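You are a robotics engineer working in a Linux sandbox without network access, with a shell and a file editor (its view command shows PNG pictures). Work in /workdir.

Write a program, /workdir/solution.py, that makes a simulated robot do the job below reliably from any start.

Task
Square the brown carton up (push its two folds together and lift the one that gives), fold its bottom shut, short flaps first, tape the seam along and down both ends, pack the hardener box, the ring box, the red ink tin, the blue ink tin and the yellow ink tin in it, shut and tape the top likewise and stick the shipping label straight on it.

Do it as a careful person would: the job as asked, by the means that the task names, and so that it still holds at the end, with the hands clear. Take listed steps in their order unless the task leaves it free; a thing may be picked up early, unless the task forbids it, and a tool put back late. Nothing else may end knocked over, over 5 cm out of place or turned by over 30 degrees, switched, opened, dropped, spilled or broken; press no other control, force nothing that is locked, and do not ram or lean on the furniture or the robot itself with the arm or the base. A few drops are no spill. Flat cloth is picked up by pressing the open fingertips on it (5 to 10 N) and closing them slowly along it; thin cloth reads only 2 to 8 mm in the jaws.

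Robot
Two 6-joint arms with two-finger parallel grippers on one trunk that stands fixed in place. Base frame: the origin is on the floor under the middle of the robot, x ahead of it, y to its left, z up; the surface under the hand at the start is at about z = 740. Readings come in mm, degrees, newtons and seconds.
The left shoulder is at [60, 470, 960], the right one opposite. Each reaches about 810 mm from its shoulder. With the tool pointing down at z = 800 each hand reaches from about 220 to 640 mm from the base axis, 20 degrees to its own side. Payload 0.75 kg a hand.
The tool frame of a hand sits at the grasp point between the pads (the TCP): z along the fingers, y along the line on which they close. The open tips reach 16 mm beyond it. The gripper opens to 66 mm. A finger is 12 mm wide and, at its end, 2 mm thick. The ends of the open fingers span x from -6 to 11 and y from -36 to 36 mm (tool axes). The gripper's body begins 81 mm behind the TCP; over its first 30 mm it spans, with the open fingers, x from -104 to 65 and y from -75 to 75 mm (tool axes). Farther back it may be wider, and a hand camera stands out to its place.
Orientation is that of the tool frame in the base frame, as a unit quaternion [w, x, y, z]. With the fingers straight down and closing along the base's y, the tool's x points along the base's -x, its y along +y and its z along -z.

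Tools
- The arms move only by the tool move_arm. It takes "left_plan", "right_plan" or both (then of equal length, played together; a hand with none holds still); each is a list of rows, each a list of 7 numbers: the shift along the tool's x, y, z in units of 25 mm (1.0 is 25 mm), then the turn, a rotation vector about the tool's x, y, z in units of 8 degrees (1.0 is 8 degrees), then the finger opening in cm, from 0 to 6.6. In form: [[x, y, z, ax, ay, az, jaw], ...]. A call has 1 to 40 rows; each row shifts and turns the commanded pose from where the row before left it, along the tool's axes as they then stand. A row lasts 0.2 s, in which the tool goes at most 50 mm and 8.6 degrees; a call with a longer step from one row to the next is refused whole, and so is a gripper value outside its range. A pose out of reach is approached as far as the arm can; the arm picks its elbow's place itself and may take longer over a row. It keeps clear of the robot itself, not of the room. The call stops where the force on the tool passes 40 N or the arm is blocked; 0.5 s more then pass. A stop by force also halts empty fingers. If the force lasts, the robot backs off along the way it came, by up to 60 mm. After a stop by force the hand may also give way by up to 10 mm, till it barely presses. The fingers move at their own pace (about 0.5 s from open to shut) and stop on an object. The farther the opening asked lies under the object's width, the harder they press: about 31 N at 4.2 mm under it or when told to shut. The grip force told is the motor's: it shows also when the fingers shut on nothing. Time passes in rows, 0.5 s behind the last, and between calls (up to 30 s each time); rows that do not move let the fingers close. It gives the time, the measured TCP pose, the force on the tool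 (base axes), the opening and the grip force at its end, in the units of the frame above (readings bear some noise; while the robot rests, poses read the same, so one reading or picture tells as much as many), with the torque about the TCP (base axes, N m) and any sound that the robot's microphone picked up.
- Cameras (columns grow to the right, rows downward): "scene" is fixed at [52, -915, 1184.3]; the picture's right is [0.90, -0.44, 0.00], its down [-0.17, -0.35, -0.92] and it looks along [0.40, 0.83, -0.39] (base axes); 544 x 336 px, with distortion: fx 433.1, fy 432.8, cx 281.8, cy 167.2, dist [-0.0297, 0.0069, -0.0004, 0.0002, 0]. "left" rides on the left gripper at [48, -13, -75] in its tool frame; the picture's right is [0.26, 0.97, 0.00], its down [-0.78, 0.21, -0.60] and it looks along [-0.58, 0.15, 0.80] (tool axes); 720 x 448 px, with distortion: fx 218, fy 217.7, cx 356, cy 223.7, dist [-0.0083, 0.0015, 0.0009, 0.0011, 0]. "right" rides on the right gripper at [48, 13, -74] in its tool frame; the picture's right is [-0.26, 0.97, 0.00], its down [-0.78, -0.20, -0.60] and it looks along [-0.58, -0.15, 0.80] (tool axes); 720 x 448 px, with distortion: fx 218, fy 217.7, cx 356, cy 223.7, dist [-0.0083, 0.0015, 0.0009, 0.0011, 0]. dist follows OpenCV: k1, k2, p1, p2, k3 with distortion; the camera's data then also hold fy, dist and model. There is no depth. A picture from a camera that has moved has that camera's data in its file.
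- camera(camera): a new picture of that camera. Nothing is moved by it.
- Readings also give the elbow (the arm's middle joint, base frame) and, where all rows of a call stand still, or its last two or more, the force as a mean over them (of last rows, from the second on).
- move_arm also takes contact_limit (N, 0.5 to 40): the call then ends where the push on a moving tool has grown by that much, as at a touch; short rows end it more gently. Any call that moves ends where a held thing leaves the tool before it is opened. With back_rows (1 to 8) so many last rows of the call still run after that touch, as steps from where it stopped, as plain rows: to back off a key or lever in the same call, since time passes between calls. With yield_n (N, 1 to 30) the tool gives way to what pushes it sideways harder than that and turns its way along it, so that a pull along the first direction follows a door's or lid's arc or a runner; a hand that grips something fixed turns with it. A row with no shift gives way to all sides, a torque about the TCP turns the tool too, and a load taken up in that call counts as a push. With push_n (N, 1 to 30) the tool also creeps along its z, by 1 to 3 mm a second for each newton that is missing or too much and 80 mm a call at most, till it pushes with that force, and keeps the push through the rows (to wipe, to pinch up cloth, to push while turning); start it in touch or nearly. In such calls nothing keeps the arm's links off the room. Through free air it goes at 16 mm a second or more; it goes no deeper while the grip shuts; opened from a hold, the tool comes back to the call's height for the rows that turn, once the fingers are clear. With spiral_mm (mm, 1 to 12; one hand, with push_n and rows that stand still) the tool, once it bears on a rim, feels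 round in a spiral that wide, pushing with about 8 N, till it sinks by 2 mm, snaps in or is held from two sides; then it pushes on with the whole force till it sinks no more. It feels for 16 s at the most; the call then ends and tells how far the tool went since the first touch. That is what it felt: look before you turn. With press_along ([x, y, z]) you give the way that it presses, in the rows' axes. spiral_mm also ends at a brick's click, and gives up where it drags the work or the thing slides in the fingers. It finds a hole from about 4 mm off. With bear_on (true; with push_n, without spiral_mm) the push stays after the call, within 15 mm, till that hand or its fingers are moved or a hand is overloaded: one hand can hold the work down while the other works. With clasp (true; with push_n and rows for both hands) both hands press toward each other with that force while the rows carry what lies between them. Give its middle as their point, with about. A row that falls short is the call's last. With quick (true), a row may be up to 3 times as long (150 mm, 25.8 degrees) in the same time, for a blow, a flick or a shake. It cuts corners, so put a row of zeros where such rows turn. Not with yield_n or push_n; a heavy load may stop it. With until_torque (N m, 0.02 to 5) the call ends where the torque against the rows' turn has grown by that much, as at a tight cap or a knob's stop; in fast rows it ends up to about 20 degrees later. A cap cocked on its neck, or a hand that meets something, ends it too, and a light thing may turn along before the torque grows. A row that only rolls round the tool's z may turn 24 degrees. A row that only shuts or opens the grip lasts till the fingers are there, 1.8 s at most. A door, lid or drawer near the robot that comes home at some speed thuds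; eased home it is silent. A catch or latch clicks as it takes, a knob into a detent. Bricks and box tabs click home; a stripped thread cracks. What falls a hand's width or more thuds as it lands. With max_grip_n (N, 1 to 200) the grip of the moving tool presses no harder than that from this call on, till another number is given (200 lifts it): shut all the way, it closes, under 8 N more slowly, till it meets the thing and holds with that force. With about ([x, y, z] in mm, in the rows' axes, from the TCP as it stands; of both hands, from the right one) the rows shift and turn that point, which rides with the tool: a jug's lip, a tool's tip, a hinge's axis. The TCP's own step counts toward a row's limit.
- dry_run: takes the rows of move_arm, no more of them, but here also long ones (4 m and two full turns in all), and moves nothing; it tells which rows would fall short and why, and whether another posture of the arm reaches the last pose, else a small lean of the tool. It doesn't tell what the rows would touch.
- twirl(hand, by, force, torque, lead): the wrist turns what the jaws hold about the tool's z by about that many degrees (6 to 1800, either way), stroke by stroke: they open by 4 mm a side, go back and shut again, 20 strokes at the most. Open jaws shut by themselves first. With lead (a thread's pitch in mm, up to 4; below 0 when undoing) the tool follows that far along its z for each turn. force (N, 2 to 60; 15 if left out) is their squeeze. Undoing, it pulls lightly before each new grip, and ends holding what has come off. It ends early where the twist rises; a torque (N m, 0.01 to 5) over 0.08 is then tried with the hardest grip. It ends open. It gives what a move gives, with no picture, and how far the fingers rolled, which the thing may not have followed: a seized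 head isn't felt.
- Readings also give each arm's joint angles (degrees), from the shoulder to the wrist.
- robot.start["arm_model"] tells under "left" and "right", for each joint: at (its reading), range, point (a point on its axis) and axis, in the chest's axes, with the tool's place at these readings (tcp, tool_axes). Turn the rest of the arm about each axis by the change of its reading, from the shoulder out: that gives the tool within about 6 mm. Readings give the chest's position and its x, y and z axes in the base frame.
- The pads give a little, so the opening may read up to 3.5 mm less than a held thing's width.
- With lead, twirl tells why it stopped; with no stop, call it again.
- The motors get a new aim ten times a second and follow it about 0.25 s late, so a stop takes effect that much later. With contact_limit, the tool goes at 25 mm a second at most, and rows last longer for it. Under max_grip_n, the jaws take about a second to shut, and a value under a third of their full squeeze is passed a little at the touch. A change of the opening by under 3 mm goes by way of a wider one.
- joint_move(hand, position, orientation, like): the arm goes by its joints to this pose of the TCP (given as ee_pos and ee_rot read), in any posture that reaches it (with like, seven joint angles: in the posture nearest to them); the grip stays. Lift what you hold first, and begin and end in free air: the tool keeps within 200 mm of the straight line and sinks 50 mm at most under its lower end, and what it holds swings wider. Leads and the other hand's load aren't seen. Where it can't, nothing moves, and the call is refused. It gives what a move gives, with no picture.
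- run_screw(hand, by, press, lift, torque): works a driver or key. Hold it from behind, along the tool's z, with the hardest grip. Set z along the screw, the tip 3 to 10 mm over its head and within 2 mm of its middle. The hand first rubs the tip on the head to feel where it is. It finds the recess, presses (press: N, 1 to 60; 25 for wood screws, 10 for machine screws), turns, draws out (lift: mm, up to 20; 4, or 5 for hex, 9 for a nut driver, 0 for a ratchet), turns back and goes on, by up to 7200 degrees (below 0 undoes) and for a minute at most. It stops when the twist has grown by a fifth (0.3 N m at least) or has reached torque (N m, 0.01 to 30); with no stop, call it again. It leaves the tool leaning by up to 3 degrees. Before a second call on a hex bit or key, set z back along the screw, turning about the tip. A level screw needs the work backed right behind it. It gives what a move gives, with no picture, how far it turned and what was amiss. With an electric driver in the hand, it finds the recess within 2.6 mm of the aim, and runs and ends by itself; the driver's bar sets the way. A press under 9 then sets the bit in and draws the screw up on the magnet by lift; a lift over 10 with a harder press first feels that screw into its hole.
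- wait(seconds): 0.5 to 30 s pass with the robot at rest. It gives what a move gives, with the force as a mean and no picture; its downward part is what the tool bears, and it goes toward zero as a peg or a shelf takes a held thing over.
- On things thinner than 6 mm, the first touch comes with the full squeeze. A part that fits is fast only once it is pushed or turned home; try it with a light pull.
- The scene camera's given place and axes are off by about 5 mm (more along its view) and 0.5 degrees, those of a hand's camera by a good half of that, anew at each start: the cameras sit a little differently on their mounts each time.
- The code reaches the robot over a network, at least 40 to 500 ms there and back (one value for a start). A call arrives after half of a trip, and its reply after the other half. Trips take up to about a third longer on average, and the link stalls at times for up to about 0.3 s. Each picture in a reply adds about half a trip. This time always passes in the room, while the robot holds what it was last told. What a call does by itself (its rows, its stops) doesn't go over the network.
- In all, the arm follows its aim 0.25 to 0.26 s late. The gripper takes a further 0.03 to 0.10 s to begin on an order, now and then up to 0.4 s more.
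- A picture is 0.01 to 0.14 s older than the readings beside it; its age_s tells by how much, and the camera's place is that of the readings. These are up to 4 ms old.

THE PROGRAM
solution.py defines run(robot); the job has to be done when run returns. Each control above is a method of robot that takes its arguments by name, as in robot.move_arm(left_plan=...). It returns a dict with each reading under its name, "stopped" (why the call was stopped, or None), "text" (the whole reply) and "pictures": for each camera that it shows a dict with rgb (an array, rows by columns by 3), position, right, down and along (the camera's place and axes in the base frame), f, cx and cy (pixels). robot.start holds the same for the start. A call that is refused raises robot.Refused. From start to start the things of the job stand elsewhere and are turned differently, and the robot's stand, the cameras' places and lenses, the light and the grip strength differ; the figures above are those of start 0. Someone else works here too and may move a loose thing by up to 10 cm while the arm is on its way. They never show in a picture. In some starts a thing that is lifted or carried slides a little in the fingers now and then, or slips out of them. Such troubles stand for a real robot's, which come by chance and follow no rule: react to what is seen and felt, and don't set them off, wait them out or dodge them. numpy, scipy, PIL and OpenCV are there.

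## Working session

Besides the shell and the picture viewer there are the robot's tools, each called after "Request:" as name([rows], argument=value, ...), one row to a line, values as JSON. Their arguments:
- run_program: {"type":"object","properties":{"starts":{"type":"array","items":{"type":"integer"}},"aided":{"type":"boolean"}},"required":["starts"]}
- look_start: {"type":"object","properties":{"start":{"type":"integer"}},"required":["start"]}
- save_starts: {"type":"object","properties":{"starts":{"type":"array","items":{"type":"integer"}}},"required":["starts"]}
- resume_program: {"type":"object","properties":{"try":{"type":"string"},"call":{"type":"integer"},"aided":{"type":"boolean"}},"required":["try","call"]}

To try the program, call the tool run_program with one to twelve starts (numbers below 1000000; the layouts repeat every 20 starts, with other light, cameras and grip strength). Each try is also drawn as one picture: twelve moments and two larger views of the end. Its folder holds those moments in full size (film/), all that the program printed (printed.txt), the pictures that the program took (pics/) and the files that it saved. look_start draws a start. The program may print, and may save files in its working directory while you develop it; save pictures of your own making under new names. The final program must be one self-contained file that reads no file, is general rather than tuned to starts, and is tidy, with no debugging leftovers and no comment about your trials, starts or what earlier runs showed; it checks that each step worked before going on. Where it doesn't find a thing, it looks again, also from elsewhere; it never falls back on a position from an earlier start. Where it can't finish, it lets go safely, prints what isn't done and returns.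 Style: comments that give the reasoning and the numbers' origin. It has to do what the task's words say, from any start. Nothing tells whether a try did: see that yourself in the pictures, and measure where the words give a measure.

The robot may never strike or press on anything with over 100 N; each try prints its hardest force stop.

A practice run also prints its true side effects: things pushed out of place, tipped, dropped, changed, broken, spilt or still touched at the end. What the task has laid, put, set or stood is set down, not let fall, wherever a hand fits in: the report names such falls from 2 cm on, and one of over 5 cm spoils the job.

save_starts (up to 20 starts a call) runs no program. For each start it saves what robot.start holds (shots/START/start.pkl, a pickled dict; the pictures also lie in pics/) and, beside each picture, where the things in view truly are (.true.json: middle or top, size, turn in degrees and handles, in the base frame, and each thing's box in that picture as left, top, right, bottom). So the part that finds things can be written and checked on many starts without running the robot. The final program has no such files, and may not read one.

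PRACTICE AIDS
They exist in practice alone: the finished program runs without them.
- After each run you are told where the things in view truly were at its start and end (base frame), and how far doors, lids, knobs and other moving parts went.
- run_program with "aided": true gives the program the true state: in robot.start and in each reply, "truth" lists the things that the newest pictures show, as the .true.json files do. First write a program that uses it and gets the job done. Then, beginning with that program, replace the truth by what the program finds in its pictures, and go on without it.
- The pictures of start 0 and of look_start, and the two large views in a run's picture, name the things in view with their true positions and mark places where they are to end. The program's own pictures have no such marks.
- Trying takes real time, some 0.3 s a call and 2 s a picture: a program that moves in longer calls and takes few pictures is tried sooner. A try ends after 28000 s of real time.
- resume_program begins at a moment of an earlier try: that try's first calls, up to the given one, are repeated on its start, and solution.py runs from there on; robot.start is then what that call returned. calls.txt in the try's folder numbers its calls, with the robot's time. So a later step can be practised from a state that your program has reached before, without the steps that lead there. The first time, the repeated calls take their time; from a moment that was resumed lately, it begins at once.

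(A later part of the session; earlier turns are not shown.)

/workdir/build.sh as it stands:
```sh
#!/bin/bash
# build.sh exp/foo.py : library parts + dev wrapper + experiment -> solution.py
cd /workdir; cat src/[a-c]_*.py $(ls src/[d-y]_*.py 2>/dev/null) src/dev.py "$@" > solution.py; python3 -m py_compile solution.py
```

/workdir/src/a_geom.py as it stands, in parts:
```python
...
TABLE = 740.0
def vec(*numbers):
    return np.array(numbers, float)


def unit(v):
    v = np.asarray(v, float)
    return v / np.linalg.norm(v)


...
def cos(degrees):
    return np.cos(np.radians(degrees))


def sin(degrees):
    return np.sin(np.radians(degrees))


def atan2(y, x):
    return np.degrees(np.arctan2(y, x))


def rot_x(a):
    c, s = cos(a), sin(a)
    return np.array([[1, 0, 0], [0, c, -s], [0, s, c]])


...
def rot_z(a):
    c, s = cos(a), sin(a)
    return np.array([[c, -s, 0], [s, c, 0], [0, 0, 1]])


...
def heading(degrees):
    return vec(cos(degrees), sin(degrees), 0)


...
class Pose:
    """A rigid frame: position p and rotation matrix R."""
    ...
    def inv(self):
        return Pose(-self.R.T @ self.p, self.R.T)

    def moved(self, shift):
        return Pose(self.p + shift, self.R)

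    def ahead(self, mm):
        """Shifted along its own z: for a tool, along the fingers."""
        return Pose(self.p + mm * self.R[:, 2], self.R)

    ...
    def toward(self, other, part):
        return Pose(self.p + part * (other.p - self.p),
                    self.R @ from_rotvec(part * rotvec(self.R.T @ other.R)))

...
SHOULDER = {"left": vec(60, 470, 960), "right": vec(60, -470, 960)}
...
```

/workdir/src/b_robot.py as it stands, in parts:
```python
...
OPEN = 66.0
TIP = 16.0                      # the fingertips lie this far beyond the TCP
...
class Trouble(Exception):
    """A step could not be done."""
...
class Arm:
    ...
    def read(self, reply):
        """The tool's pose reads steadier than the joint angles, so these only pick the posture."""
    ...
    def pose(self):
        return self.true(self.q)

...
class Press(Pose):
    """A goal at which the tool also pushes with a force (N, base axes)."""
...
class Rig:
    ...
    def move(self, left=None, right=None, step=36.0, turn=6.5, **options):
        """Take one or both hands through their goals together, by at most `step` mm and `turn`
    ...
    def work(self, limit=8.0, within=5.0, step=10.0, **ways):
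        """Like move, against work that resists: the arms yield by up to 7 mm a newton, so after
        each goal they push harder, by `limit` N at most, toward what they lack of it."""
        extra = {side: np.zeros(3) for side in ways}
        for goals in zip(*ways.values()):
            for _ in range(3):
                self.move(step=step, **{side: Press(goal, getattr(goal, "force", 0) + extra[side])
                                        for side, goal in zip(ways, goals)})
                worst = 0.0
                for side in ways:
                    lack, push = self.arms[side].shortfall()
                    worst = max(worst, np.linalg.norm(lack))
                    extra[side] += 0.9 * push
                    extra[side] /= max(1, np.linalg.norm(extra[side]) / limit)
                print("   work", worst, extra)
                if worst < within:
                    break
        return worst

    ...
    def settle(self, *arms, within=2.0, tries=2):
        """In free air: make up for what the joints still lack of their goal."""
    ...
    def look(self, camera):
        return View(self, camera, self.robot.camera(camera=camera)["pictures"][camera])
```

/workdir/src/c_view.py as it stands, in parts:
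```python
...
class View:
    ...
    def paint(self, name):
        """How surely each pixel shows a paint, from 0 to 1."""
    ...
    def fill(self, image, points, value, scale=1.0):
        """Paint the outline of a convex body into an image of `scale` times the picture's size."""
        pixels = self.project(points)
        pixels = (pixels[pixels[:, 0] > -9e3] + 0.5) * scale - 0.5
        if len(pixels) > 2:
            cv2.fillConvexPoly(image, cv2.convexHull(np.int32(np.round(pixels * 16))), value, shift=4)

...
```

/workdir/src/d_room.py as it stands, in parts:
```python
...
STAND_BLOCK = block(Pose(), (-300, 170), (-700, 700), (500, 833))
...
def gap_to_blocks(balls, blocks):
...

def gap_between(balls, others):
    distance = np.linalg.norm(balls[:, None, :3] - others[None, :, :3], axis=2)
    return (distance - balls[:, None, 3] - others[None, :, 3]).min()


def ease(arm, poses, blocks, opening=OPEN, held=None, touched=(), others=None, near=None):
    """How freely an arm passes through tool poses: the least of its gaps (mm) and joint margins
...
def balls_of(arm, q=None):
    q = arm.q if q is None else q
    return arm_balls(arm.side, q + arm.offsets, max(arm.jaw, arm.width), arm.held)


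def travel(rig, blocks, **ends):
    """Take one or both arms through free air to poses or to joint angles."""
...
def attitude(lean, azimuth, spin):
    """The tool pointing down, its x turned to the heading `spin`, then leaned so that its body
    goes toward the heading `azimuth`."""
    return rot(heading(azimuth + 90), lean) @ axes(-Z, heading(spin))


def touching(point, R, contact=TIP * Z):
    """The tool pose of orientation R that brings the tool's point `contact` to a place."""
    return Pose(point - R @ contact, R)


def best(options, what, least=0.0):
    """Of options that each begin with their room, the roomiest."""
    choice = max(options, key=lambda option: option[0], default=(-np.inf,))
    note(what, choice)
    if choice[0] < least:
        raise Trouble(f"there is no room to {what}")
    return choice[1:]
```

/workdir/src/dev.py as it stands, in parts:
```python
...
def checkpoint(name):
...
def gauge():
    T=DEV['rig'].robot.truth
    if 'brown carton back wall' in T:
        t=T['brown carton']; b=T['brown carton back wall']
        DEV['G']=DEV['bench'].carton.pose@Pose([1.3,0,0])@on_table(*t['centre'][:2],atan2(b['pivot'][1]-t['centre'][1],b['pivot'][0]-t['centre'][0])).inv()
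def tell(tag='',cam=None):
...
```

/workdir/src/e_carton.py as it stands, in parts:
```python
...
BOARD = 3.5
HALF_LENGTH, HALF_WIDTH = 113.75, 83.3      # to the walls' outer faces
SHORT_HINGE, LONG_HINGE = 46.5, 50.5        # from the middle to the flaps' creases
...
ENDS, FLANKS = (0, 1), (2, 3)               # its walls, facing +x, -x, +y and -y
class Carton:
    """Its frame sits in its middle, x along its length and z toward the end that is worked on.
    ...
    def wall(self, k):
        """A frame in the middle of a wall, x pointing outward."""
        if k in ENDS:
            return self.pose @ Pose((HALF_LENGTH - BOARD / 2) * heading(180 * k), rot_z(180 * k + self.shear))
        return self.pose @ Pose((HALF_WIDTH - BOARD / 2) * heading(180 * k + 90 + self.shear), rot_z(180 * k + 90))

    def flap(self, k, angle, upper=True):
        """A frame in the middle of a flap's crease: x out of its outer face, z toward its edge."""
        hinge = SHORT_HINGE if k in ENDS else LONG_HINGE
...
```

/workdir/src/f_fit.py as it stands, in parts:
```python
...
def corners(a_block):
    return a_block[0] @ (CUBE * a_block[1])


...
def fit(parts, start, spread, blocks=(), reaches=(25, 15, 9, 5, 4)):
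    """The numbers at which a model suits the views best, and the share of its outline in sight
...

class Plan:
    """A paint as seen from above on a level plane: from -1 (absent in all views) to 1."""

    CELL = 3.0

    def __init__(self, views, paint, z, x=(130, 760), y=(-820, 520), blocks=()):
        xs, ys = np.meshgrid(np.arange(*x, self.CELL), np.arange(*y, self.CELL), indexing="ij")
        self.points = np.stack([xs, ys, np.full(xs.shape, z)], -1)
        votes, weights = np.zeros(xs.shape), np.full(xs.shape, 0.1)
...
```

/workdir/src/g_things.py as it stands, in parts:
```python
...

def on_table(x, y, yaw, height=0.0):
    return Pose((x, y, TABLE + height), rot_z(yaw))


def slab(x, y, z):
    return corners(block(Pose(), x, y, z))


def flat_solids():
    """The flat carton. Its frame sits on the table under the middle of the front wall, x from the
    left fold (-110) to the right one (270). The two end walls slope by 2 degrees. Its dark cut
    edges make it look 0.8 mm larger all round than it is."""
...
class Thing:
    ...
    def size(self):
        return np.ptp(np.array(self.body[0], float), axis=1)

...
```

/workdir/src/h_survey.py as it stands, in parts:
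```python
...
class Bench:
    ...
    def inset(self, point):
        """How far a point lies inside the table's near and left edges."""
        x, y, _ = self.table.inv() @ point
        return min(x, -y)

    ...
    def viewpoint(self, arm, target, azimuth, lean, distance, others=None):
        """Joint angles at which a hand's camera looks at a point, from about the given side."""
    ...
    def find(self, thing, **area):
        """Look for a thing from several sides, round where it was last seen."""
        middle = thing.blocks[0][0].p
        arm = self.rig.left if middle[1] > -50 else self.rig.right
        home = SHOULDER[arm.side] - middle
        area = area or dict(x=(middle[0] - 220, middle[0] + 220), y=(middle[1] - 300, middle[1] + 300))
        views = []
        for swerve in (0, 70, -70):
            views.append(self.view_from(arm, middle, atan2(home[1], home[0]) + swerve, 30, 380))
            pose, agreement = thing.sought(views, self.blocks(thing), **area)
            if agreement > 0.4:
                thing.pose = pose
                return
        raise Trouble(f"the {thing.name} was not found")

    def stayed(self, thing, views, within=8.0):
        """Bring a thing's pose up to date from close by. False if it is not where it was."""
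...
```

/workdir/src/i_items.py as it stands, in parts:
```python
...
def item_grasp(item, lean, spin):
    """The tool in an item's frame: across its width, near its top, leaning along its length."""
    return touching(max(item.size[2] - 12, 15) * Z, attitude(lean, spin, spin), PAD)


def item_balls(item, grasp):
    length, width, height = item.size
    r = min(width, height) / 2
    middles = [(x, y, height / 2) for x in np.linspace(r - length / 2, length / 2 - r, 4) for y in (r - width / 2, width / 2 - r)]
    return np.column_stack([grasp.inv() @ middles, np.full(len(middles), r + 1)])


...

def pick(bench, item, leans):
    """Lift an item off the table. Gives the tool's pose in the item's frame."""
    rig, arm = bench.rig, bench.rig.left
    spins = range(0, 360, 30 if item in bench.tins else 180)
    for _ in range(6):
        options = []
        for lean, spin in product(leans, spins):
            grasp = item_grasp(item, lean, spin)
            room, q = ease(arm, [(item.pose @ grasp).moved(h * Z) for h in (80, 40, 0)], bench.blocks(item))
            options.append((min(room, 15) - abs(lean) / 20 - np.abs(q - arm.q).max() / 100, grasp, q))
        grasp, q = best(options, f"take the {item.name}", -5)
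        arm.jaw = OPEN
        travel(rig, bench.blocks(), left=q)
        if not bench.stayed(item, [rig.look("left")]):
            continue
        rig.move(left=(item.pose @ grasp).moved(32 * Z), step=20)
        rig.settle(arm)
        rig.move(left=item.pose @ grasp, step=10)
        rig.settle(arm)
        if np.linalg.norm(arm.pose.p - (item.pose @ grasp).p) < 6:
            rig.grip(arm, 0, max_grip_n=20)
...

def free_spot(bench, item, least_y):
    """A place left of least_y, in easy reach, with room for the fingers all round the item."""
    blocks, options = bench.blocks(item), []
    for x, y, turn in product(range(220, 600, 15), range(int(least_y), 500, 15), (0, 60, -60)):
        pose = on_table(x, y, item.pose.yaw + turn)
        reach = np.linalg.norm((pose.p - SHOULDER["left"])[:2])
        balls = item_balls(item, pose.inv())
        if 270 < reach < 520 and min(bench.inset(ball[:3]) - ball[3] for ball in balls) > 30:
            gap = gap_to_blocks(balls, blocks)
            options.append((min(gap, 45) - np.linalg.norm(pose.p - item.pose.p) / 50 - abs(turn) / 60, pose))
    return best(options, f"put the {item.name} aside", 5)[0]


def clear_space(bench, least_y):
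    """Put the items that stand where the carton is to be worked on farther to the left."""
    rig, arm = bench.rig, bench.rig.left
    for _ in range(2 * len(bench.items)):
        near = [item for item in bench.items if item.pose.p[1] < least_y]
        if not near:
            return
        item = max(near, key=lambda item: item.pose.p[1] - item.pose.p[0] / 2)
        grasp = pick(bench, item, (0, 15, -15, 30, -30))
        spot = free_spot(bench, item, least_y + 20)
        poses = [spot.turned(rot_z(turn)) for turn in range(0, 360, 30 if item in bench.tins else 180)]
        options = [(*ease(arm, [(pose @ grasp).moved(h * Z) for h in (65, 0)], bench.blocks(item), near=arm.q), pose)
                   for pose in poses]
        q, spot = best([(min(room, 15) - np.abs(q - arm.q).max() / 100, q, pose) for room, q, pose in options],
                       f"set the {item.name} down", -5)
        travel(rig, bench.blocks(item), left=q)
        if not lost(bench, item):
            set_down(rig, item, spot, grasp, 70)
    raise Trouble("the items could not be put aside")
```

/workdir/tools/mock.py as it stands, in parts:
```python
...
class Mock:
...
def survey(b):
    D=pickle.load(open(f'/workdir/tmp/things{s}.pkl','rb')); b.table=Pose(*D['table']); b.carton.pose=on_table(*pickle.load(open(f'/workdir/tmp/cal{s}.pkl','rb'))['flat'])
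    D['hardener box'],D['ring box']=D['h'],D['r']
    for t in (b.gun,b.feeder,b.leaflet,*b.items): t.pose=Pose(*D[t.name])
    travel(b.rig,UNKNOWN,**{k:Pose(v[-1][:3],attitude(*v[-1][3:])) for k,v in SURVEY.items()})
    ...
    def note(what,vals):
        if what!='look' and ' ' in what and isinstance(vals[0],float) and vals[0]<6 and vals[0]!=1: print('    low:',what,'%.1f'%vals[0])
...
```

View /workdir/tmp/m.png

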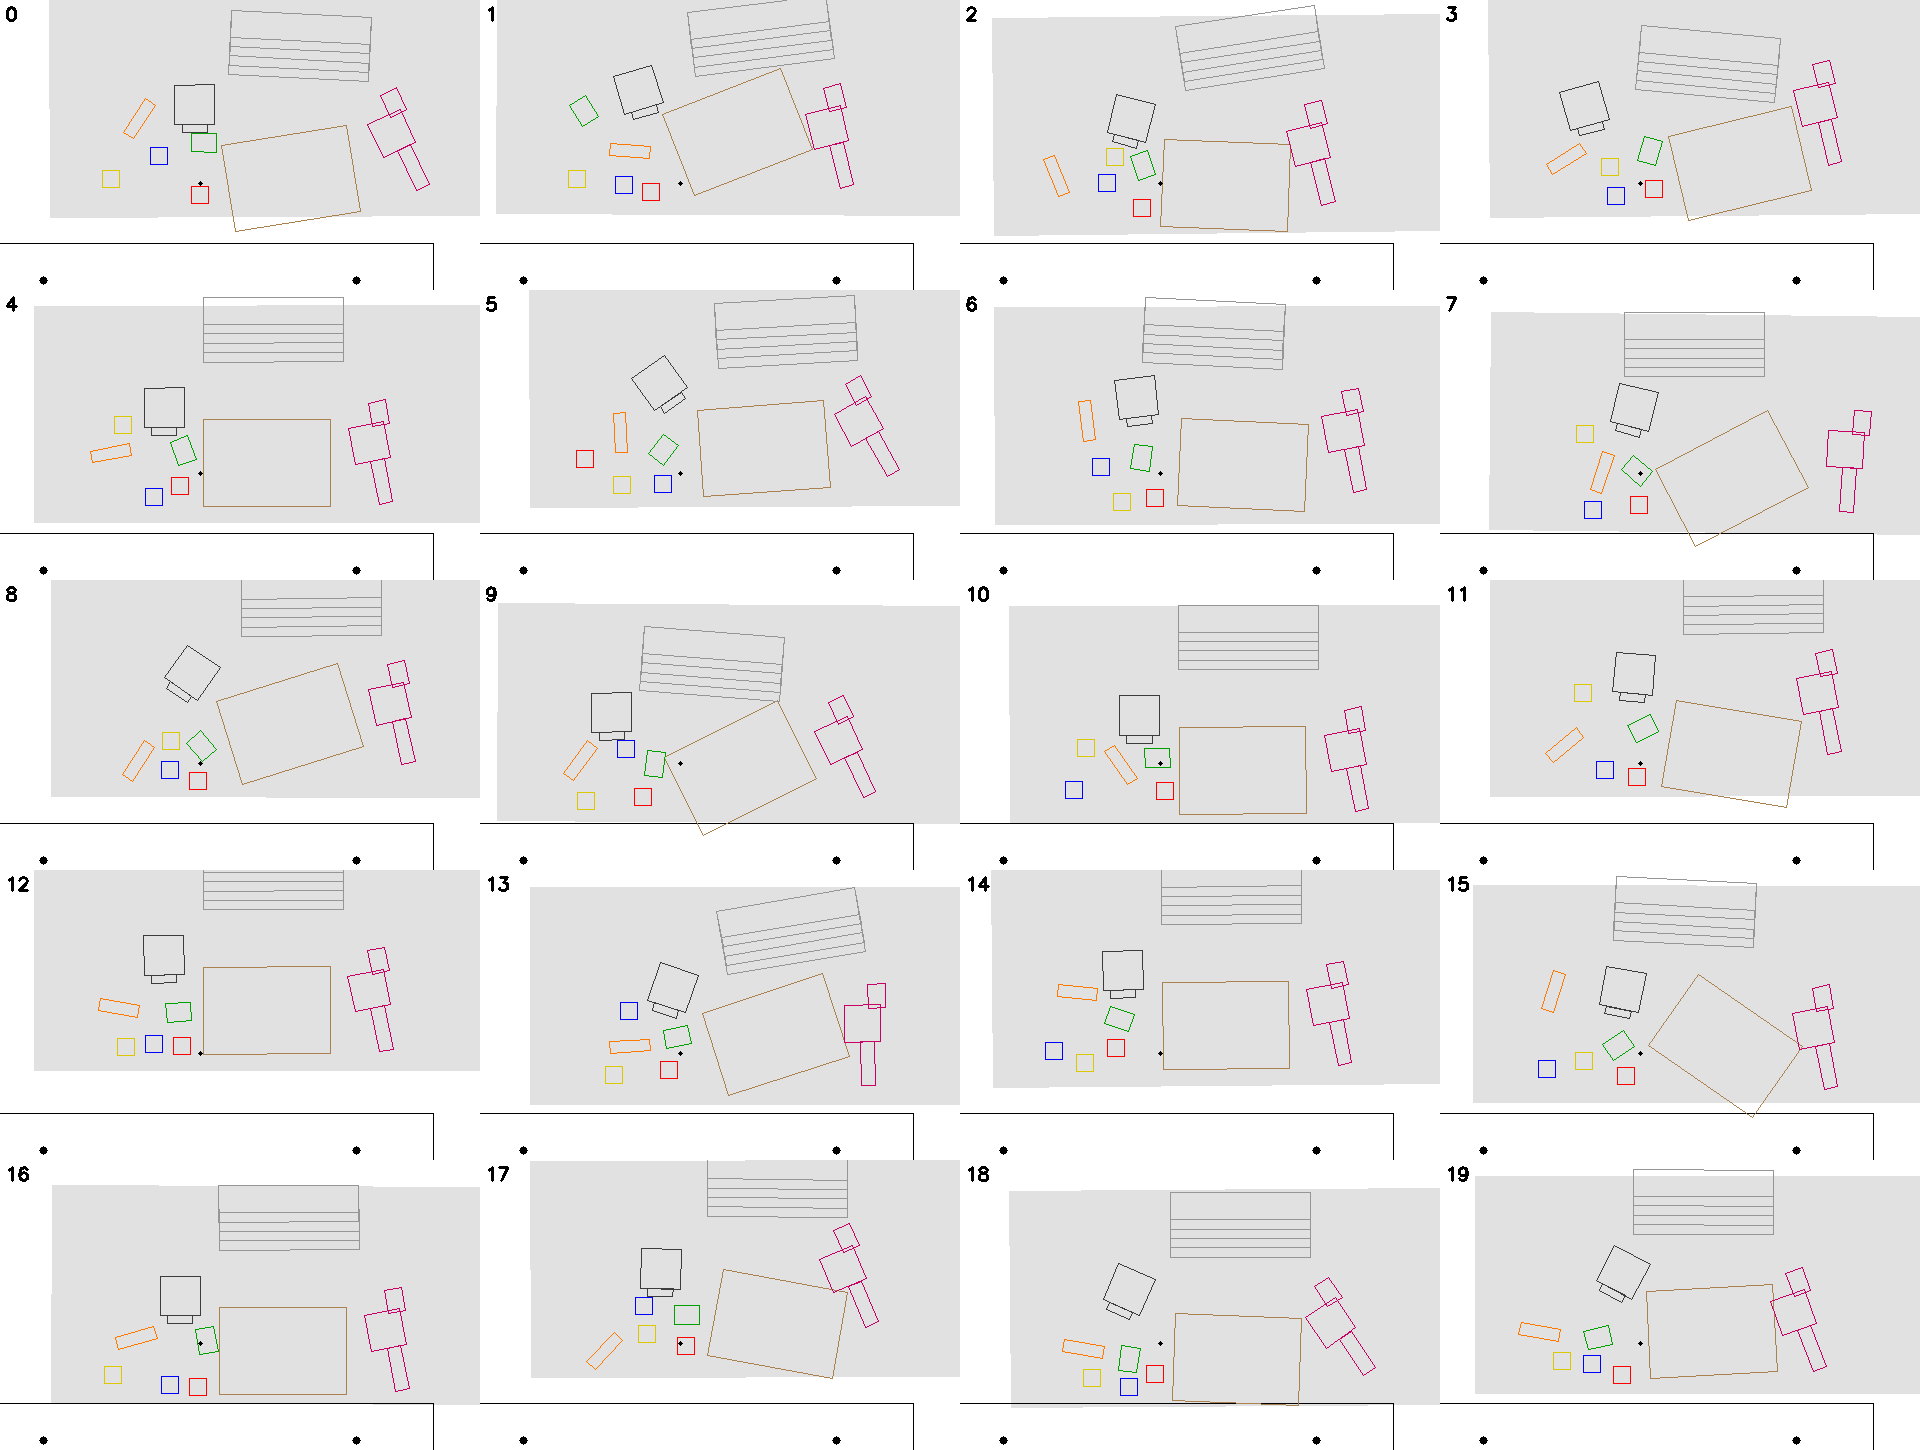

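```bash
cd /workdir; python3 - <<'E'
import re
p='src/e_carton.py'; s=open(p).read()
s=s.replace('''HALF_LENGTH, HALF_WIDTH = 113.75, 83.3      # to the walls' outer faces''','''HALF_LENGTH, HALF_WIDTH = 113.5, 83.5       # to the walls' outer faces''')
s=s.replace('''        if k in ENDS:
            return self.pose @ Pose((HALF_LENGTH - BOARD / 2) * heading(180 * k), rot_z(180 * k + self.shear))
        return self.pose @ Pose((HALF_WIDTH - BOARD / 2) * heading(180 * k + 90 + self.shear), rot_z(180 * k + 90))
''','''        if k in ENDS:
            inner_face = Pose((HALF_LENGTH - BOARD) * heading(180 * k), rot_z(180 * k + self.shear))
        else:
            inner_face = Pose((HALF_WIDTH - BOARD) * heading(180 * k + 90 + self.shear), rot_z(180 * k + 90))
        return self.pose @ inner_face @ Pose(BOARD / 2 * X)
''')
s+='''

def on_table(x, y, yaw, height=0.0):
    return Pose((x, y, TABLE + height), rot_z(yaw))


def lying(x, y, yaw, angle):
    """The carton on its front wall, whose middle is at x, y, with the end walls raised by an angle."""
    r = HALF_WIDTH - BOARD
    return Carton(on_table(x, y, yaw) @ Pose((r * cos(angle), 0, BOARD + r * sin(angle)), rot_x(90)), shear=angle - 90)
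'''
open(p,'w').write(s)
p='src/g_things.py'; s=open(p).read()
s=s.replace('''def on_table(x, y, yaw, height=0.0):
    return Pose((x, y, TABLE + height), rot_z(yaw))


''','')
open(p,'w').write(s)

p='src/d_room.py'; s=open(p).read()
s=s.replace('''def gap_between(balls, others):''','''LATTICE = np.array(list(product((-1, 0, 1), repeat=3)), float)


def gap_of_blocks(blocks, others):
    """Between two sets of blocks, judged at the corners and at the middles of edges and faces."""
    def specks(these):
        return np.pad(np.vstack([pose @ (LATTICE * half) for pose, half in these]), ((0, 0), (0, 1)))

    return min(gap_to_blocks(specks(blocks), others), gap_to_blocks(specks(others), blocks))


def gap_between(balls, others):''')
s=s.replace('''def touching(point''','''def homeward(arm, point):
    """The heading from a point to an arm's shoulder."""
    return atan2(*(SHOULDER[arm.side] - point)[1::-1])


def touching(point''')
open(p,'w').write(s)

p='src/f_fit.py'; s=open(p).read()
s=s.replace('''class Plan:''','''def cover_best(views, paint, solids, start, spread):
    """A rough fit from far off: the numbers at which solids(numbers) cover most of the paint and
    least else. Each round scatters its trials like the best of the round before."""
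    scale, chance = 0.25, np.random.default_rng(0)
    gains = [cv2.resize((2 * view.paint(paint) - 1) * view.free, None, fx=scale, fy=scale,
                        interpolation=cv2.INTER_AREA) for view in views]

    def gain(numbers):
        total, model = 0.0, solids(numbers)
        for view, worth in zip(views, gains):
            cover = np.zeros_like(worth)
            for solid in model:
                view.fill(cover, solid, 1, scale)
            total += (cover * worth).sum()
        return total

    for _ in range(8):
        good = sorted(chance.normal(start, spread, (120, len(start))), key=gain)[-15:]
        start, spread = np.mean(good, 0), 1.2 * np.std(good, 0)
    return start


class Plan:''')
open(p,'w').write(s)

p='src/h_survey.py'; s=open(p).read()
s=s.replace('''        home = SHOULDER[arm.side] - middle
''','').replace("atan2(home[1], home[0]) + swerve","homeward(arm, middle) + swerve")
s+='''
    def views_round(self, target, swerve=0, lean=40, distance=400):
        """Pictures of a point from all three cameras."""
        rig = self.rig
        left = self.viewpoint(rig.left, target, homeward(rig.left, target) - swerve, lean, distance)
        right = self.viewpoint(rig.right, target, homeward(rig.right, target) + 40 + swerve, lean, distance,
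                               balls_of(rig.left, left))
        travel(rig, self.blocks(), left=left, right=right)
        return [rig.look(camera) for camera in rig.mounts]

    def sight_carton(self, model, start, spread):
        """Find the numbers for which model(numbers) is the carton as it now stands."""
        def solids(numbers):
            return [corners(part) for part in model(numbers).blocks]

        views, self.carton = [], model(start)
        blocks = [STAND_BLOCK, *self.blocks(self.carton)]
        for swerve in (0, 40):
            views += self.views_round(self.carton.pose.p, swerve)
            for rough in (False, True):
                guess = cover_best(views, "taped card", solids, start, 3 * np.array(spread)) if rough else start
                numbers, agreement = fit(lambda numbers: [(views, "taped card", solids(numbers))], guess, spread, blocks)
                note("carton", (agreement, numbers))
                if agreement > 0.65:
                    self.carton = model(numbers)
                    return numbers
        raise Trouble("the carton does not stand as it should")
'''
open(p,'w').write(s)

p='src/i_items.py'; s=open(p).read()
a=s.index('def pick(bench'); b=s.index('        arm.jaw = OPEN\n        travel')
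s=s[:a]+'''def grasps(bench, item, leans):
    """Ways to take an item off the table: room, the tool in the item's frame, joint angles above."""
    arm, blocks, options = bench.rig.left, bench.blocks(item), []
    for lean, spin in product(leans, range(0, 360, 30 if item in bench.tins else 180)):
        grasp = item_grasp(item, lean, spin)
        room, q = ease(arm, [(item.pose @ grasp).moved(h * Z) for h in (80, 40, 0)], blocks)
        options.append((min(room, 15) - abs(lean) / 20 - np.abs(q - arm.q).max() / 100, grasp, q))
    return options


def slide_out(bench, item):
    """Draw an item that the jaws can't get round into the open, with the fingertips on its top."""
    rig, arm, blocks, options = bench.rig, bench.rig.left, bench.blocks(item), []
    for azimuth, spin in product(range(0, 360, 30), range(0, 360, 90)):
        start = touching(item.pose.p + item.size[2] * Z + 10 * heading(azimuth), attitude(25, azimuth, azimuth + spin))
        shift = 45 * heading(azimuth)
        room, q = ease(arm, [start.ahead(-80), start, start.moved(shift)], blocks, 0)
        gap = gap_of_blocks([(pose.moved(shift), half) for pose, half in item.blocks], blocks)
        options.append((min(room, gap / 2), start, shift, q))
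    start, shift, q = best(options, f"slide the {item.name} out")
    arm.jaw = 0
    travel(rig, bench.blocks(), left=q)
    rig.move(left=[start.ahead(-5), Press(start, -4 * Z), Press(start.moved(1.2 * shift), -4 * Z),
                   start.moved(shift).ahead(-60)], step=8)
    item.pose, arm.jaw = item.pose.moved(shift), OPEN


def pick(bench, item, leans):
    """Lift an item off the table. Gives the tool's pose in the item's frame."""
    rig, arm = bench.rig, bench.rig.left
    for _ in range(7):
        room, grasp, q = max(grasps(bench, item, leans), key=lambda option: option[0])
        note(f"take {item.name}", (room,))
        if room < -1:
            slide_out(bench, item)
            continue
'''+s[b:]
s=s.replace('''        item = max(near, key=lambda item: item.pose.p[1] - item.pose.p[0] / 2)
        grasp = pick(bench, item, (0, 15, -15, 30, -30))''','''        leans = (0, 15, -15, 30, -30)
        item = max(near, key=lambda item: max(option[0] for option in grasps(bench, item, leans)))
        grasp = pick(bench, item, leans)''')
open(p,'w').write(s)
E
cat > src/j_square.py <<'E'


# ----------------------------------------------------------------------------------------------
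# Squaring the carton up. Places are given in the flat carton's frame.
# ----------------------------------------------------------------------------------------------

HEEL = vec(-6, 0, TIP)      # the fingertips' corner on the tool's -x side
# The way up: the end walls' angle, the push along the diagonal between the folds and the push
# down the right wall (N), and the leans of the left and of the right hand. The diagonal's lever
# grows with the angle, so the push falls off; the hands lean so as to stay off the rising walls.
RISE = np.array([(2, 25, 0, 22, 8), (12, 22, 0, 22, 8), (20, 14, 0, 22, 8), (30, 8, 0, 24, 4), (45, 5, 0, 28, -4),
                 (60, 3, 1, 32, -12), (72, 2, 3, 36, -20), (80, 1, 4, 38, -25), (90, 1, 3, 50, -25)])
# The four creases spring back by 45 degrees, so they are bent that far past square.
OVERBENT = 135


def at_left_fold(flat, lean, x=0.0, z=4.5):
    return flat @ touching(vec(-110 + x, 0, z), attitude(lean, 180, 180), HEEL)


def at_right_fold(flat, x=0.0, z=4.0):
    return flat @ touching(vec(271 + x, 0, z), attitude(8, 0, 0), HEEL)


def on_right_fold(flat, angle, lean):
    """Once it has risen, the fold bears on the fingers' edges, 10 mm above their tips."""
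    fold = vec(111 + 160 * cos(angle), 0, 160 * sin(angle) + 8 * max(cos(angle), 0) + 2)
    return flat @ touching(fold, attitude(lean, 0, 0), vec(-9, 0, TIP - 10))


def squaring_room(bench, place):
    rig, flat, blocks = bench.rig, on_table(*place), bench.blocks(bench.carton)
    swept = [part for angle in (2, OVERBENT) for part in lying(*place, angle).blocks]
    room = min(gap_of_blocks(swept, [STAND_BLOCK, *blocks]), bench.inset(flat.p) - 70, bench.inset(flat @ (160 * X)) - 70)
    if room < 0:
        return room
    return min(room, ease(rig.left, [at_left_fold(flat, 22), at_left_fold(flat, 50, -20)], blocks)[0],
               ease(rig.right, [at_right_fold(flat, 10), on_right_fold(flat, 80, -25),
                                on_right_fold(flat, OVERBENT, -25)], blocks)[0])


def squaring_place(bench):
    """Where both hands have room for the whole move, best square to the robot and close by."""
    now = vec(*bench.carton.pose.p[:2], bench.carton.pose.yaw)
    places = [now, *product(range(300, 440, 20), range(-220, -50, 20), (-100, -90, -80))]
    return best([(min(squaring_room(bench, place), 22) - np.linalg.norm(place - now) / 25 + 4 * (place is now), place)
                 for place in places], "square the carton up", -5)[0]


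def drag_flat(bench, target):
    """Slide the flat carton along with a hand on each half: fingertips grip better than the table."""
    rig, start, blocks = bench.rig, bench.carton.pose, bench.blocks(bench.carton)
    grips, above = {}, {}
    for arm, x, z in ((rig.left, -80, 8), (rig.right, 200, 12)):
        options = []
        for y, lean, spin in product((0, -40, 40), (5, 20, 33), (0, 180)):
            azimuth = homeward(arm, start @ vec(x, y, z)) - start.yaw
            grip = touching(vec(x, y, z), attitude(lean, azimuth, azimuth + spin))
            room, q = ease(arm, [(start @ grip).moved(70 * Z), start @ grip, target @ grip], blocks)
            options.append((min(room, 25) - lean / 10 - abs(y) / 20 - spin / 100, grip, q))
        grips[arm.side], above[arm.side] = best(options, "slide the carton along", -5)
    travel(rig, bench.blocks(), **above)
    if not bench.stayed(bench.carton, [rig.look(camera) for camera in rig.mounts], within=15):
        return
    rig.move(step=12, **{side: [(start @ grip).moved(5 * Z), Press(start @ grip, -5 * Z)] for side, grip in grips.items()})
    rig.work(limit=4, within=8, **{side: [Press(start.toward(target, part) @ grip, -5 * Z) for part in (0.3, 0.65, 1)]
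                                   for side, grip in grips.items()})
    rig.move(step=12, **{arm.side: [arm.pose, arm.pose.moved(60 * Z)] for arm in rig.arms.values()})
    bench.carton.pose = target


def rising(flat, angle, diagonal, downward, left_lean, right_lean):
    """Both hands' goals for a line of RISE."""
    push = -diagonal * unit((220 + 160 * cos(angle), 0, 160 * sin(angle))) - downward * vec(cos(angle), 0, sin(angle))
    return (Press(at_left_fold(flat, left_lean, z=12 * sin(left_lean)), flat.R @ vec(-push[0], 0, -1)),
            Press(on_right_fold(flat, angle, right_lean), flat.R @ push))


def raise_walls(rig, flat, angle, force):
    """From above the two folds: push them together, lift the right one and take it over."""
    along = flat.R[:, 0]
    beside = at_right_fold(flat) if angle < 8 else on_right_fold(flat, angle, np.interp(angle, RISE[:, 0], RISE[:, 4]))
    rig.move(left=at_left_fold(flat, 22, -6, 25), right=beside.moved(9 * along + 20 * Z), step=15)
    rig.settle(rig.left, rig.right)
    rig.move(left=at_left_fold(flat, 22, -6, 5), right=beside.moved(9 * along), step=6)
    tell("down")
    if angle < 8:
        pushes = (3, 10, force)
        rig.move(left=[Press(at_left_fold(flat, 22), push * along - Z) for push in pushes],
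                 right=[Press(beside, -push * along) for push in pushes], step=4)
        tell("pushed", "scene")
        rig.move(right=Press(beside.moved(14 * Z), -force * along), step=4)
        tell("lifted", "scene")
    for line in RISE[RISE[:, 0] > angle + 3]:
        rig.move(*rising(flat, *line), step=10)
        tell(f"a{line[0]}", "scene")
    stop = rig.left.goal
    rig.move(left=stop.moved(3 * Z - 15 * along), step=4)
    rig.move(left=stop.moved(130 * Z - 170 * along))
    for over in (105, 120, OVERBENT, OVERBENT + 5):
        rig.move(right=Press(on_right_fold(flat, over, -25), -2 * Z), step=10)
        tell(f"a{over}", "scene")
    rig.move(right=[on_right_fold(flat, back, -25).moved(up * Z) for back, up in ((120, 6), (100, 6), (80, 6), (65, 50))], step=10)


def square_up(bench):
    rig, flat = bench.rig, bench.carton
    place, angle = None, 2.0
    for attempt in range(10):
        if bench.carton is flat:
            place = squaring_place(bench)
            if np.linalg.norm(place[:2] - flat.pose.p[:2]) > 1:
                drag_flat(bench, on_table(*place))
        frame = on_table(*place)
        travel(rig, bench.blocks(), left=at_left_fold(frame, 22, -20, 90), right=on_right_fold(frame, angle, 8).moved(80 * Z))
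        if bench.carton is flat:
            if not bench.stayed(flat, [rig.look(camera) for camera in rig.mounts], within=12):
                continue
            frame = flat.pose
        checkpoint("above")
        raise_walls(rig, frame, angle, 25)
        *place, angle = bench.sight_carton(lambda numbers: lying(*numbers), [*frame.p[:2], frame.yaw, 90], [20, 30, 8, 25])
        tell("squared")
        if abs(angle - 90) < 6:
            return
        if angle < 8:
            bench.carton, flat.pose = flat, on_table(*place)
        return
    raise Trouble("the carton does not stay square")
E
cat > exp/p2.py <<'E'

def main(bench):
    bench.survey(); gauge(); checkpoint('survey')
    clear_space(bench,200); checkpoint('clear')
    square_up(bench); checkpoint('square')
E
sed -i 's/print("   work", worst, extra)/note("work", (worst, *extra.values()))/' src/b_robot.py
./build.sh exp/p2.py; (python3 tools/mock.py -q 0 1 2 3 4 5 6 7 8 9 > tmp/a.txt & python3 tools/mock.py -q 10 11 12 13 14 15 16 17 18 19 > tmp/b.txt; wait; cat tmp/a.txt tmp/b.txt)
```

```text
    low: take ring box -13.3
    low: take ring box -9.1
0 mock: robot time 142 s, 72 calls, 10 pics, cpu 2.9 s
    low: square the carton up 5.2
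1 mock: robot time 121 s, 63 calls, 12 pics, cpu 2.3 s
2 mock: robot time 139 s, 74 calls, 13 pics, cpu 2.9 s
    low: set the ring box down 5.4
    low: slide the carton along -0.1
3 mock: robot time 154 s, 76 calls, 13 pics, cpu 3.0 s
4 mock: robot time 120 s, 63 calls, 12 pics, cpu 2.4 s
5 mock: robot time 138 s, 74 calls, 13 pics, cpu 2.7 s
6 mock: robot time 124 s, 68 calls, 10 pics, cpu 3.0 s
    low: slide the carton along -0.5
7 mock: robot time 159 s, 85 calls, 14 pics, cpu 3.4 s
    low: take ring box 2.1
    low: slide the carton along 0.0
8 mock: robot time 157 s, 85 calls, 14 pics, cpu 3.5 s
    low: take ring box 0.1
9 mock: robot time 130 s, 63 calls, 12 pics, cpu 2.7 s
    low: take ring box -8.0
    low: square the carton up 3.8
10 mock: robot time 124 s, 59 calls, 9 pics, cpu 2.3 s
    low: slide the carton along 5.5
11 mock: robot time 142 s, 74 calls, 13 pics, cpu 3.0 s
12 mock: robot time 119 s, 63 calls, 12 pics, cpu 2.3 s
    low: take ring box 4.0
    low: set the ring box down -2.2
^^^^^^^^^^^
  File "/workdir/solution.py", line 1636, in main
    clear_space(bench,200); checkpoint('clear')
    ~~~~~~~~~~~^^^^^^^^^^^
  File "/workdir/solution.py", line 1409, in clear_space
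    set_down(rig, item, spot, grasp, 70)
    ~~~~~~~~^^^^^^^^^^^^^^^^^^^^^^^^^^^^
  File "/workdir/solution.py", line 1357, in set_down
    rig.move(left=(pose @ grasp).moved(8 * Z), step=10)
    ~~~~~~~~^^^^^^^^^^^^^^^^^^^^^^^^^^^^^^^^^^^^^^^^^^^
  File "/workdir/solution.py", line 358, in move
    raise Trouble(f"the {arm.side} arm does not reach {forward(arm.side, worst).p.round()} ({worst.round()})")
sol.Trouble: the left arm does not reach [368. 371. 771.] ([  17.   16.  148.  175.   14. -177.])

13 mock: robot time 88 s, 51 calls, 5 pics, cpu 1.9 s
    low: take ring box 4.6
14 mock: robot time 100 s, 52 calls, 11 pics, cpu 2.1 s
    low: square the carton up 5.5
    low: slide the carton along -0.3
15 mock: robot time 124 s, 63 calls, 12 pics, cpu 2.4 s
    low: take ring box 0.4
    low: square the carton up 3.2
16 mock: robot time 133 s, 68 calls, 10 pics, cpu 2.6 s
    low: take ring box 2.4
    low: slide the carton along -1.7
17 mock: robot time 145 s, 74 calls, 13 pics, cpu 3.0 s
18 mock: robot time 125 s, 63 calls, 12 pics, cpu 2.4 s
19 mock: robot time 119 s, 63 calls, 12 pics, cpu 2.3 s
```

```bash
cd /workdir; python3 - <<'E'
p='src/i_items.py'; s=open(p).read()
a=s.index('def free_spot'); b=s.index('def clear_space')
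s=s[:a]+'''def free_spot(bench, item, grasp, least_y):
    """A place left of least_y, in easy reach, with room for the fingers all round the item.
    Gives the item's pose there and the joint angles above it."""
    arm, blocks, spots, options = bench.rig.left, bench.blocks(item), [], []
    for x, y, turn in product(range(220, 600, 15), range(int(least_y), 500, 15), (0, 50, -50)):
        pose = on_table(x, y, item.pose.yaw + turn)
        reach = np.linalg.norm((pose.p - SHOULDER["left"])[:2])
        balls = item_balls(item, pose.inv())
        if 270 < reach < 520 and min(bench.inset(ball[:3]) - ball[3] for ball in balls) > 30:
            gap = gap_to_blocks(balls, blocks)
            spots.append((min(gap, 45) - np.linalg.norm(pose.p - item.pose.p) / 50 - abs(turn) / 60, pose))
    for worth, pose in sorted(spots, key=lambda spot: -spot[0])[:100]:
        room, q = ease(arm, [(pose @ grasp).moved(h * Z) for h in (65, 30, 0)], blocks, near=arm.q)
        options.append((min(room, 15) + worth / 3 - np.abs(q - arm.q).max() / 100, pose, q))
    return best(options, f"put the {item.name} aside", 5)


'''+s[b:]
a=s.index('        spot = free_spot'); b=s.index('        travel(rig, bench.blocks(item), left=q)')
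s=s[:a]+'''        spot, q = free_spot(bench, item, grasp, least_y + 20)
'''+s[b:]
open(p,'w').write(s)
E
cat > tools/mockall.sh <<'E'
#!/bin/bash
cd /workdir; (python3 tools/mock.py -q 0 1 2 3 4 5 6 7 8 9 > tmp/a.txt & python3 tools/mock.py -q 10 11 12 13 14 15 16 17 18 19 > tmp/b.txt; wait)
cat tmp/a.txt tmp/b.txt | grep -v '^  File\|^    [~a-km-z^]\|^$\|^ *[~^]' | sed 's/mock: robot time//; s/^    low: //' | awk '{printf "%s%s", $0, (/cpu/ ? "\n" : "; ")}'
E
chmod +x tools/mockall.sh; ./build.sh exp/p2.py; tools/mockall.sh
```

```text
take ring box -13.3; take ring box -9.1; 0  141 s, 72 calls, 10 pics, cpu 3.3 s
square the carton up 5.2; 1  120 s, 63 calls, 12 pics, cpu 2.8 s
2  138 s, 74 calls, 13 pics, cpu 3.4 s
slide the carton along -0.1; 3  144 s, 74 calls, 13 pics, cpu 3.7 s
4  119 s, 63 calls, 12 pics, cpu 2.7 s
5  137 s, 74 calls, 13 pics, cpu 3.1 s
6  126 s, 68 calls, 10 pics, cpu 3.5 s
slide the carton along -0.5; 7  156 s, 85 calls, 14 pics, cpu 3.7 s
take ring box 1.7; slide the carton along 0.0; 8  161 s, 85 calls, 14 pics, cpu 4.0 s
take ring box 0.2; 9  129 s, 63 calls, 12 pics, cpu 2.8 s
take ring box -8.0; square the carton up 3.8; 10  124 s, 59 calls, 9 pics, cpu 2.6 s
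slide the carton along 5.5; 11  140 s, 74 calls, 13 pics, cpu 3.7 s
12  122 s, 63 calls, 12 pics, cpu 2.8 s
take ring box 4.1; slide the carton along 3.7; 13  158 s, 85 calls, 14 pics, cpu 3.7 s
take ring box 4.3; 14  101 s, 52 calls, 11 pics, cpu 2.3 s
square the carton up 5.5; slide the carton along -0.3; 15  122 s, 63 calls, 12 pics, cpu 2.7 s
take ring box -0.1; square the carton up 3.2; 16  133 s, 68 calls, 10 pics, cpu 3.1 s
take ring box 2.4; slide the carton along -1.7; 17  149 s, 74 calls, 13 pics, cpu 3.5 s
18  122 s, 63 calls, 12 pics, cpu 2.7 s
19  121 s, 63 calls, 12 pics, cpu 2.6 s
```

Request:
run_program(starts=[0,15], aided=true)

```text
start 0: the program ran to its end; ended at 219 s after 149 calls; force stops 0; side effects: none; picture: runs/042_start0/film.png
truly, at the start (base frame, mm): brown carton middle [351.0, -196.0, 742.0], turned -81.0 degrees; hardener box middle [546.0, 180.0, 756.0], turned 146.0 degrees; brown carton inside top [307.0, -203.0, 823.0], turned -81.0 degrees; ring box middle [474.0, -13.0, 752.0], turned -91.0 degrees; ink tin middle [317.0, -1.0, 760.0], turned 49.0 degrees; ink tin middle [433.0, 123.0, 760.0], turned 107.0 degrees; ink tin middle [365.0, 266.0, 760.0], turned -114.0 degrees; shipping label middle [560.0, 13.0, 815.0], turned -89.0 degrees; brown carton back top flap middle [466.0, -340.0, 751.0], turned to 0.0 degrees (shut 90.0, open 0.0); brown carton front top flap middle [442.0, -182.0, 742.0], turned to 0.0 degrees (shut 90.0, open 0.0); brown carton back wall middle [376.0, -354.0, 751.0], turned to 178.0 degrees (shut 90.0, open 0.0); brown carton left top flap middle [433.0, -153.0, 748.0], turned to 0.0 degrees (shut 90.0, open 0.0); brown carton right top flap middle [467.0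, -370.0, 745.0], turned to -0.0 degrees (shut 90.0, open 0.0); brown carton left wall middle [347.0, -166.0, 748.0], turned to 2.0 degrees (shut 90.0, open 0.0); brown carton right wall middle [381.0, -384.0, 745.0], turned to 2.0 degrees (shut 90.0, open 0.0); brown carton back bottom flap middle [286.0, -368.0, 751.0], turned to 0.0 degrees (shut 90.0, open 0.0)
truly, at the end (base frame, mm): hardener box middle [555.0, 352.0, 756.0], turned 146.0 degrees; brown carton inside top [296.0, -161.0, 823.0], turned -82.0 degrees; ring box middle [521.0, 233.0, 752.0], turned -41.0 degrees; ink tin middle [374.0, 369.0, 760.0], turned 100.0 degrees; ink tin middle [464.0, 294.0, 760.0], turned 108.0 degrees; ink tin middle [365.0, 266.0, 760.0], turned -114.0 degrees; shipping label middle [560.0, 13.0, 815.0], turned -89.0 degrees; brown carton right wall middle [367.0, -343.0, 745.0], turned to 2.0 degrees (shut 90.0, open 0.0); brown carton back wall middle [363.0, -313.0, 751.0], turned to 178.0 degrees (shut 90.0, open 0.0); brown carton right bottom flap middle [280.0, -355.0, 745.0], turned to -0.0 degrees (shut 90.0, open 0.0); brown carton back bottom flap middle [272.0, -326.0, 751.0], turned to 0.0 degrees (shut 90.0, open 0.0); brown carton left wall middle [335.0, -125.0, 748.0], turned to 2.0 degrees (shut 90.0, open 0.0); brown carton left bottom flap middle [249.0, -137.0, 748.0], turned to 0.0 degrees (shut 90.0, open 0.0); brown carton right top flap middle [453.0, -330.0, 745.0], turned to 0.0 degrees (shut 90.0, open 0.0); brown carton back top flap middle [453.0, -300.0, 751.0], turned to 0.0 degrees (shut 90.0, open 0.0); brown carton front bottom flap middle [249.0, -168.0, 742.0], turned to 0.1 degrees (shut 90.0, open 0.0)
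truly, parts that move: brown carton back top flap turns from 90 (shut) to 0 (open) degrees: 0 at the start, 0 to 0 on the way, 0 at the end; brown carton front top flap turns from 90 (shut) to 0 (open) degrees: 0 at the start, 0 to 0.1 on the way, 0.1 at the end; brown carton back wall turns from 90 (shut) to 0 (open) degrees: 178 at the start, 178 to 178 on the way, 178 at the end; brown carton left top flap turns from 90 (shut) to 0 (open) degrees: 0 at the start, 0 to 0 on the way, 0 at the end; brown carton right top flap turns from 90 (shut) to 0 (open) degrees: -0 at the start, -0 to -0 on the way, 0 at the end; brown carton left wall turns from 90 (shut) to 0 (open) degrees: 2 at the start, 2 to 2 on the way, 2 at the end; brown carton right wall turns from 90 (shut) to 0 (open) degrees: 2 at the start, 2 to 2 on the way, 2 at the end; brown carton back bottom flap turns from 90 (shut) to 0 (open) degrees: 0 at the start, 0 to 0 on the way, 0 at the end

start 15: the program ran to its end; ended at 224 s after 155 calls; force stops 0; side effects: none; picture: runs/042_start15/film.png
truly, at the start (base frame, mm): brown carton middle [416.0, -191.0, 742.0], turned -125.0 degrees; hardener box middle [533.0, 260.0, 756.0], turned 163.0 degrees; brown carton inside top [379.0, -166.0, 823.0], turned -125.0 degrees; ring box middle [372.0, 65.0, 752.0], turned -57.0 degrees; ink tin middle [281.0, 41.0, 760.0], turned 86.0 degrees; ink tin middle [303.0, 280.0, 760.0], turned 174.0 degrees; ink tin middle [326.0, 170.0, 760.0], turned -109.0 degrees; shipping label middle [514.0, 59.0, 815.0], turned -101.0 degrees; brown carton left bottom flap middle [361.0, -117.0, 748.0], turned to 0.0 degrees (shut 90.0, open 0.0); brown carton front bottom flap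 middle [341.0, -139.0, 742.0], turned to 0.0 degrees (shut 90.0, open 0.0); label feeder middle [539.0, 54.0, 777.0], turned -101.0 degrees; brown carton left wall middle [433.0, -167.0, 748.0], turned to 2.0 degrees (shut 90.0, open 0.0); brown carton back bottom flap middle [250.0, -271.0, 751.0], turned to 0.0 degrees (shut 90.0, open 0.0); brown carton back wall middle [325.0, -323.0, 751.0], turned to 178.0 degrees (shut 90.0, open 0.0); brown carton left top flap middle [505.0, -216.0, 748.0], turned to 0.0 degrees (shut 90.0, open 0.0); brown carton right bottom flap middle [236.0, -298.0, 745.0], turned to -0.0 degrees (shut 90.0, open 0.0)
truly, at the end (base frame, mm): hardener box middle [533.0, 260.0, 756.0], turned 163.0 degrees; brown carton inside top [297.0, -112.0, 823.0], turned -78.0 degrees; ring box middle [538.0, 372.0, 752.0], turned -57.0 degrees; ink tin middle [398.0, 252.0, 760.0], turned 82.0 degrees; ink tin middle [303.0, 280.0, 760.0], turned 174.0 degrees; ink tin middle [384.0, 356.0, 760.0], turned -110.0 degrees; shipping label middle [514.0, 59.0, 815.0], turned -101.0 degrees; label feeder middle [539.0, 54.0, 777.0], turned -101.0 degrees; brown carton right wall middle [381.0, -289.0, 745.0], turned to 2.0 degrees (shut 90.0, open 0.0); brown carton back wall middle [375.0, -259.0, 751.0], turned to 178.0 degrees (shut 90.0, open 0.0); brown carton left top flap middle [420.0, -55.0, 748.0], turned to 0.0 degrees (shut 90.0, open 0.0); brown carton right bottom flap middle [296.0, -307.0, 745.0], turned to 0.0 degrees (shut 90.0, open 0.0); brown carton right top flap middle [467.0, -270.0, 745.0], turned to -0.0 degrees (shut 90.0, open 0.0); brown carton back bottom flap middle [286.0, -278.0, 751.0], turned to 0.0 degrees (shut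 90.0, open 0.0); red tape gun middle [397.0, -542.0, 769.0], turned 8.0 degrees; brown carton back top flap middle [464.0, -240.0, 751.0], turned to 0.4 degrees (shut 90.0, open 0.0)
truly, parts that move: brown carton left bottom flap turns from 90 (shut) to 0 (open) degrees: 0 at the start, 0 to 0.3 on the way, 0.2 at the end; brown carton front bottom flap turns from 90 (shut) to 0 (open) degrees: 0 at the start, 0 to 0.1 on the way, 0.1 at the end; brown carton left wall turns from 90 (shut) to 0 (open) degrees: 2 at the start, 2 to 2 on the way, 2 at the end; brown carton back bottom flap turns from 90 (shut) to 0 (open) degrees: 0 at the start, 0 to 0 on the way, 0 at the end; brown carton back wall turns from 90 (shut) to 0 (open) degrees: 178 at the start, 178 to 178 on the way, 178 at the end; brown carton left top flap turns from 90 (shut) to 0 (open) degrees: 0 at the start, 0 to 0 on the way, 0 at the end; brown carton right bottom flap turns from 90 (shut) to 0 (open) degrees: -0 at the start, -0 to -0 on the way, 0 at the end; brown carton front top flap turns from 90 (shut) to 0 (open) degrees: 0 at the start, 0 to 0.1 on the way, 0.1 at the end
```

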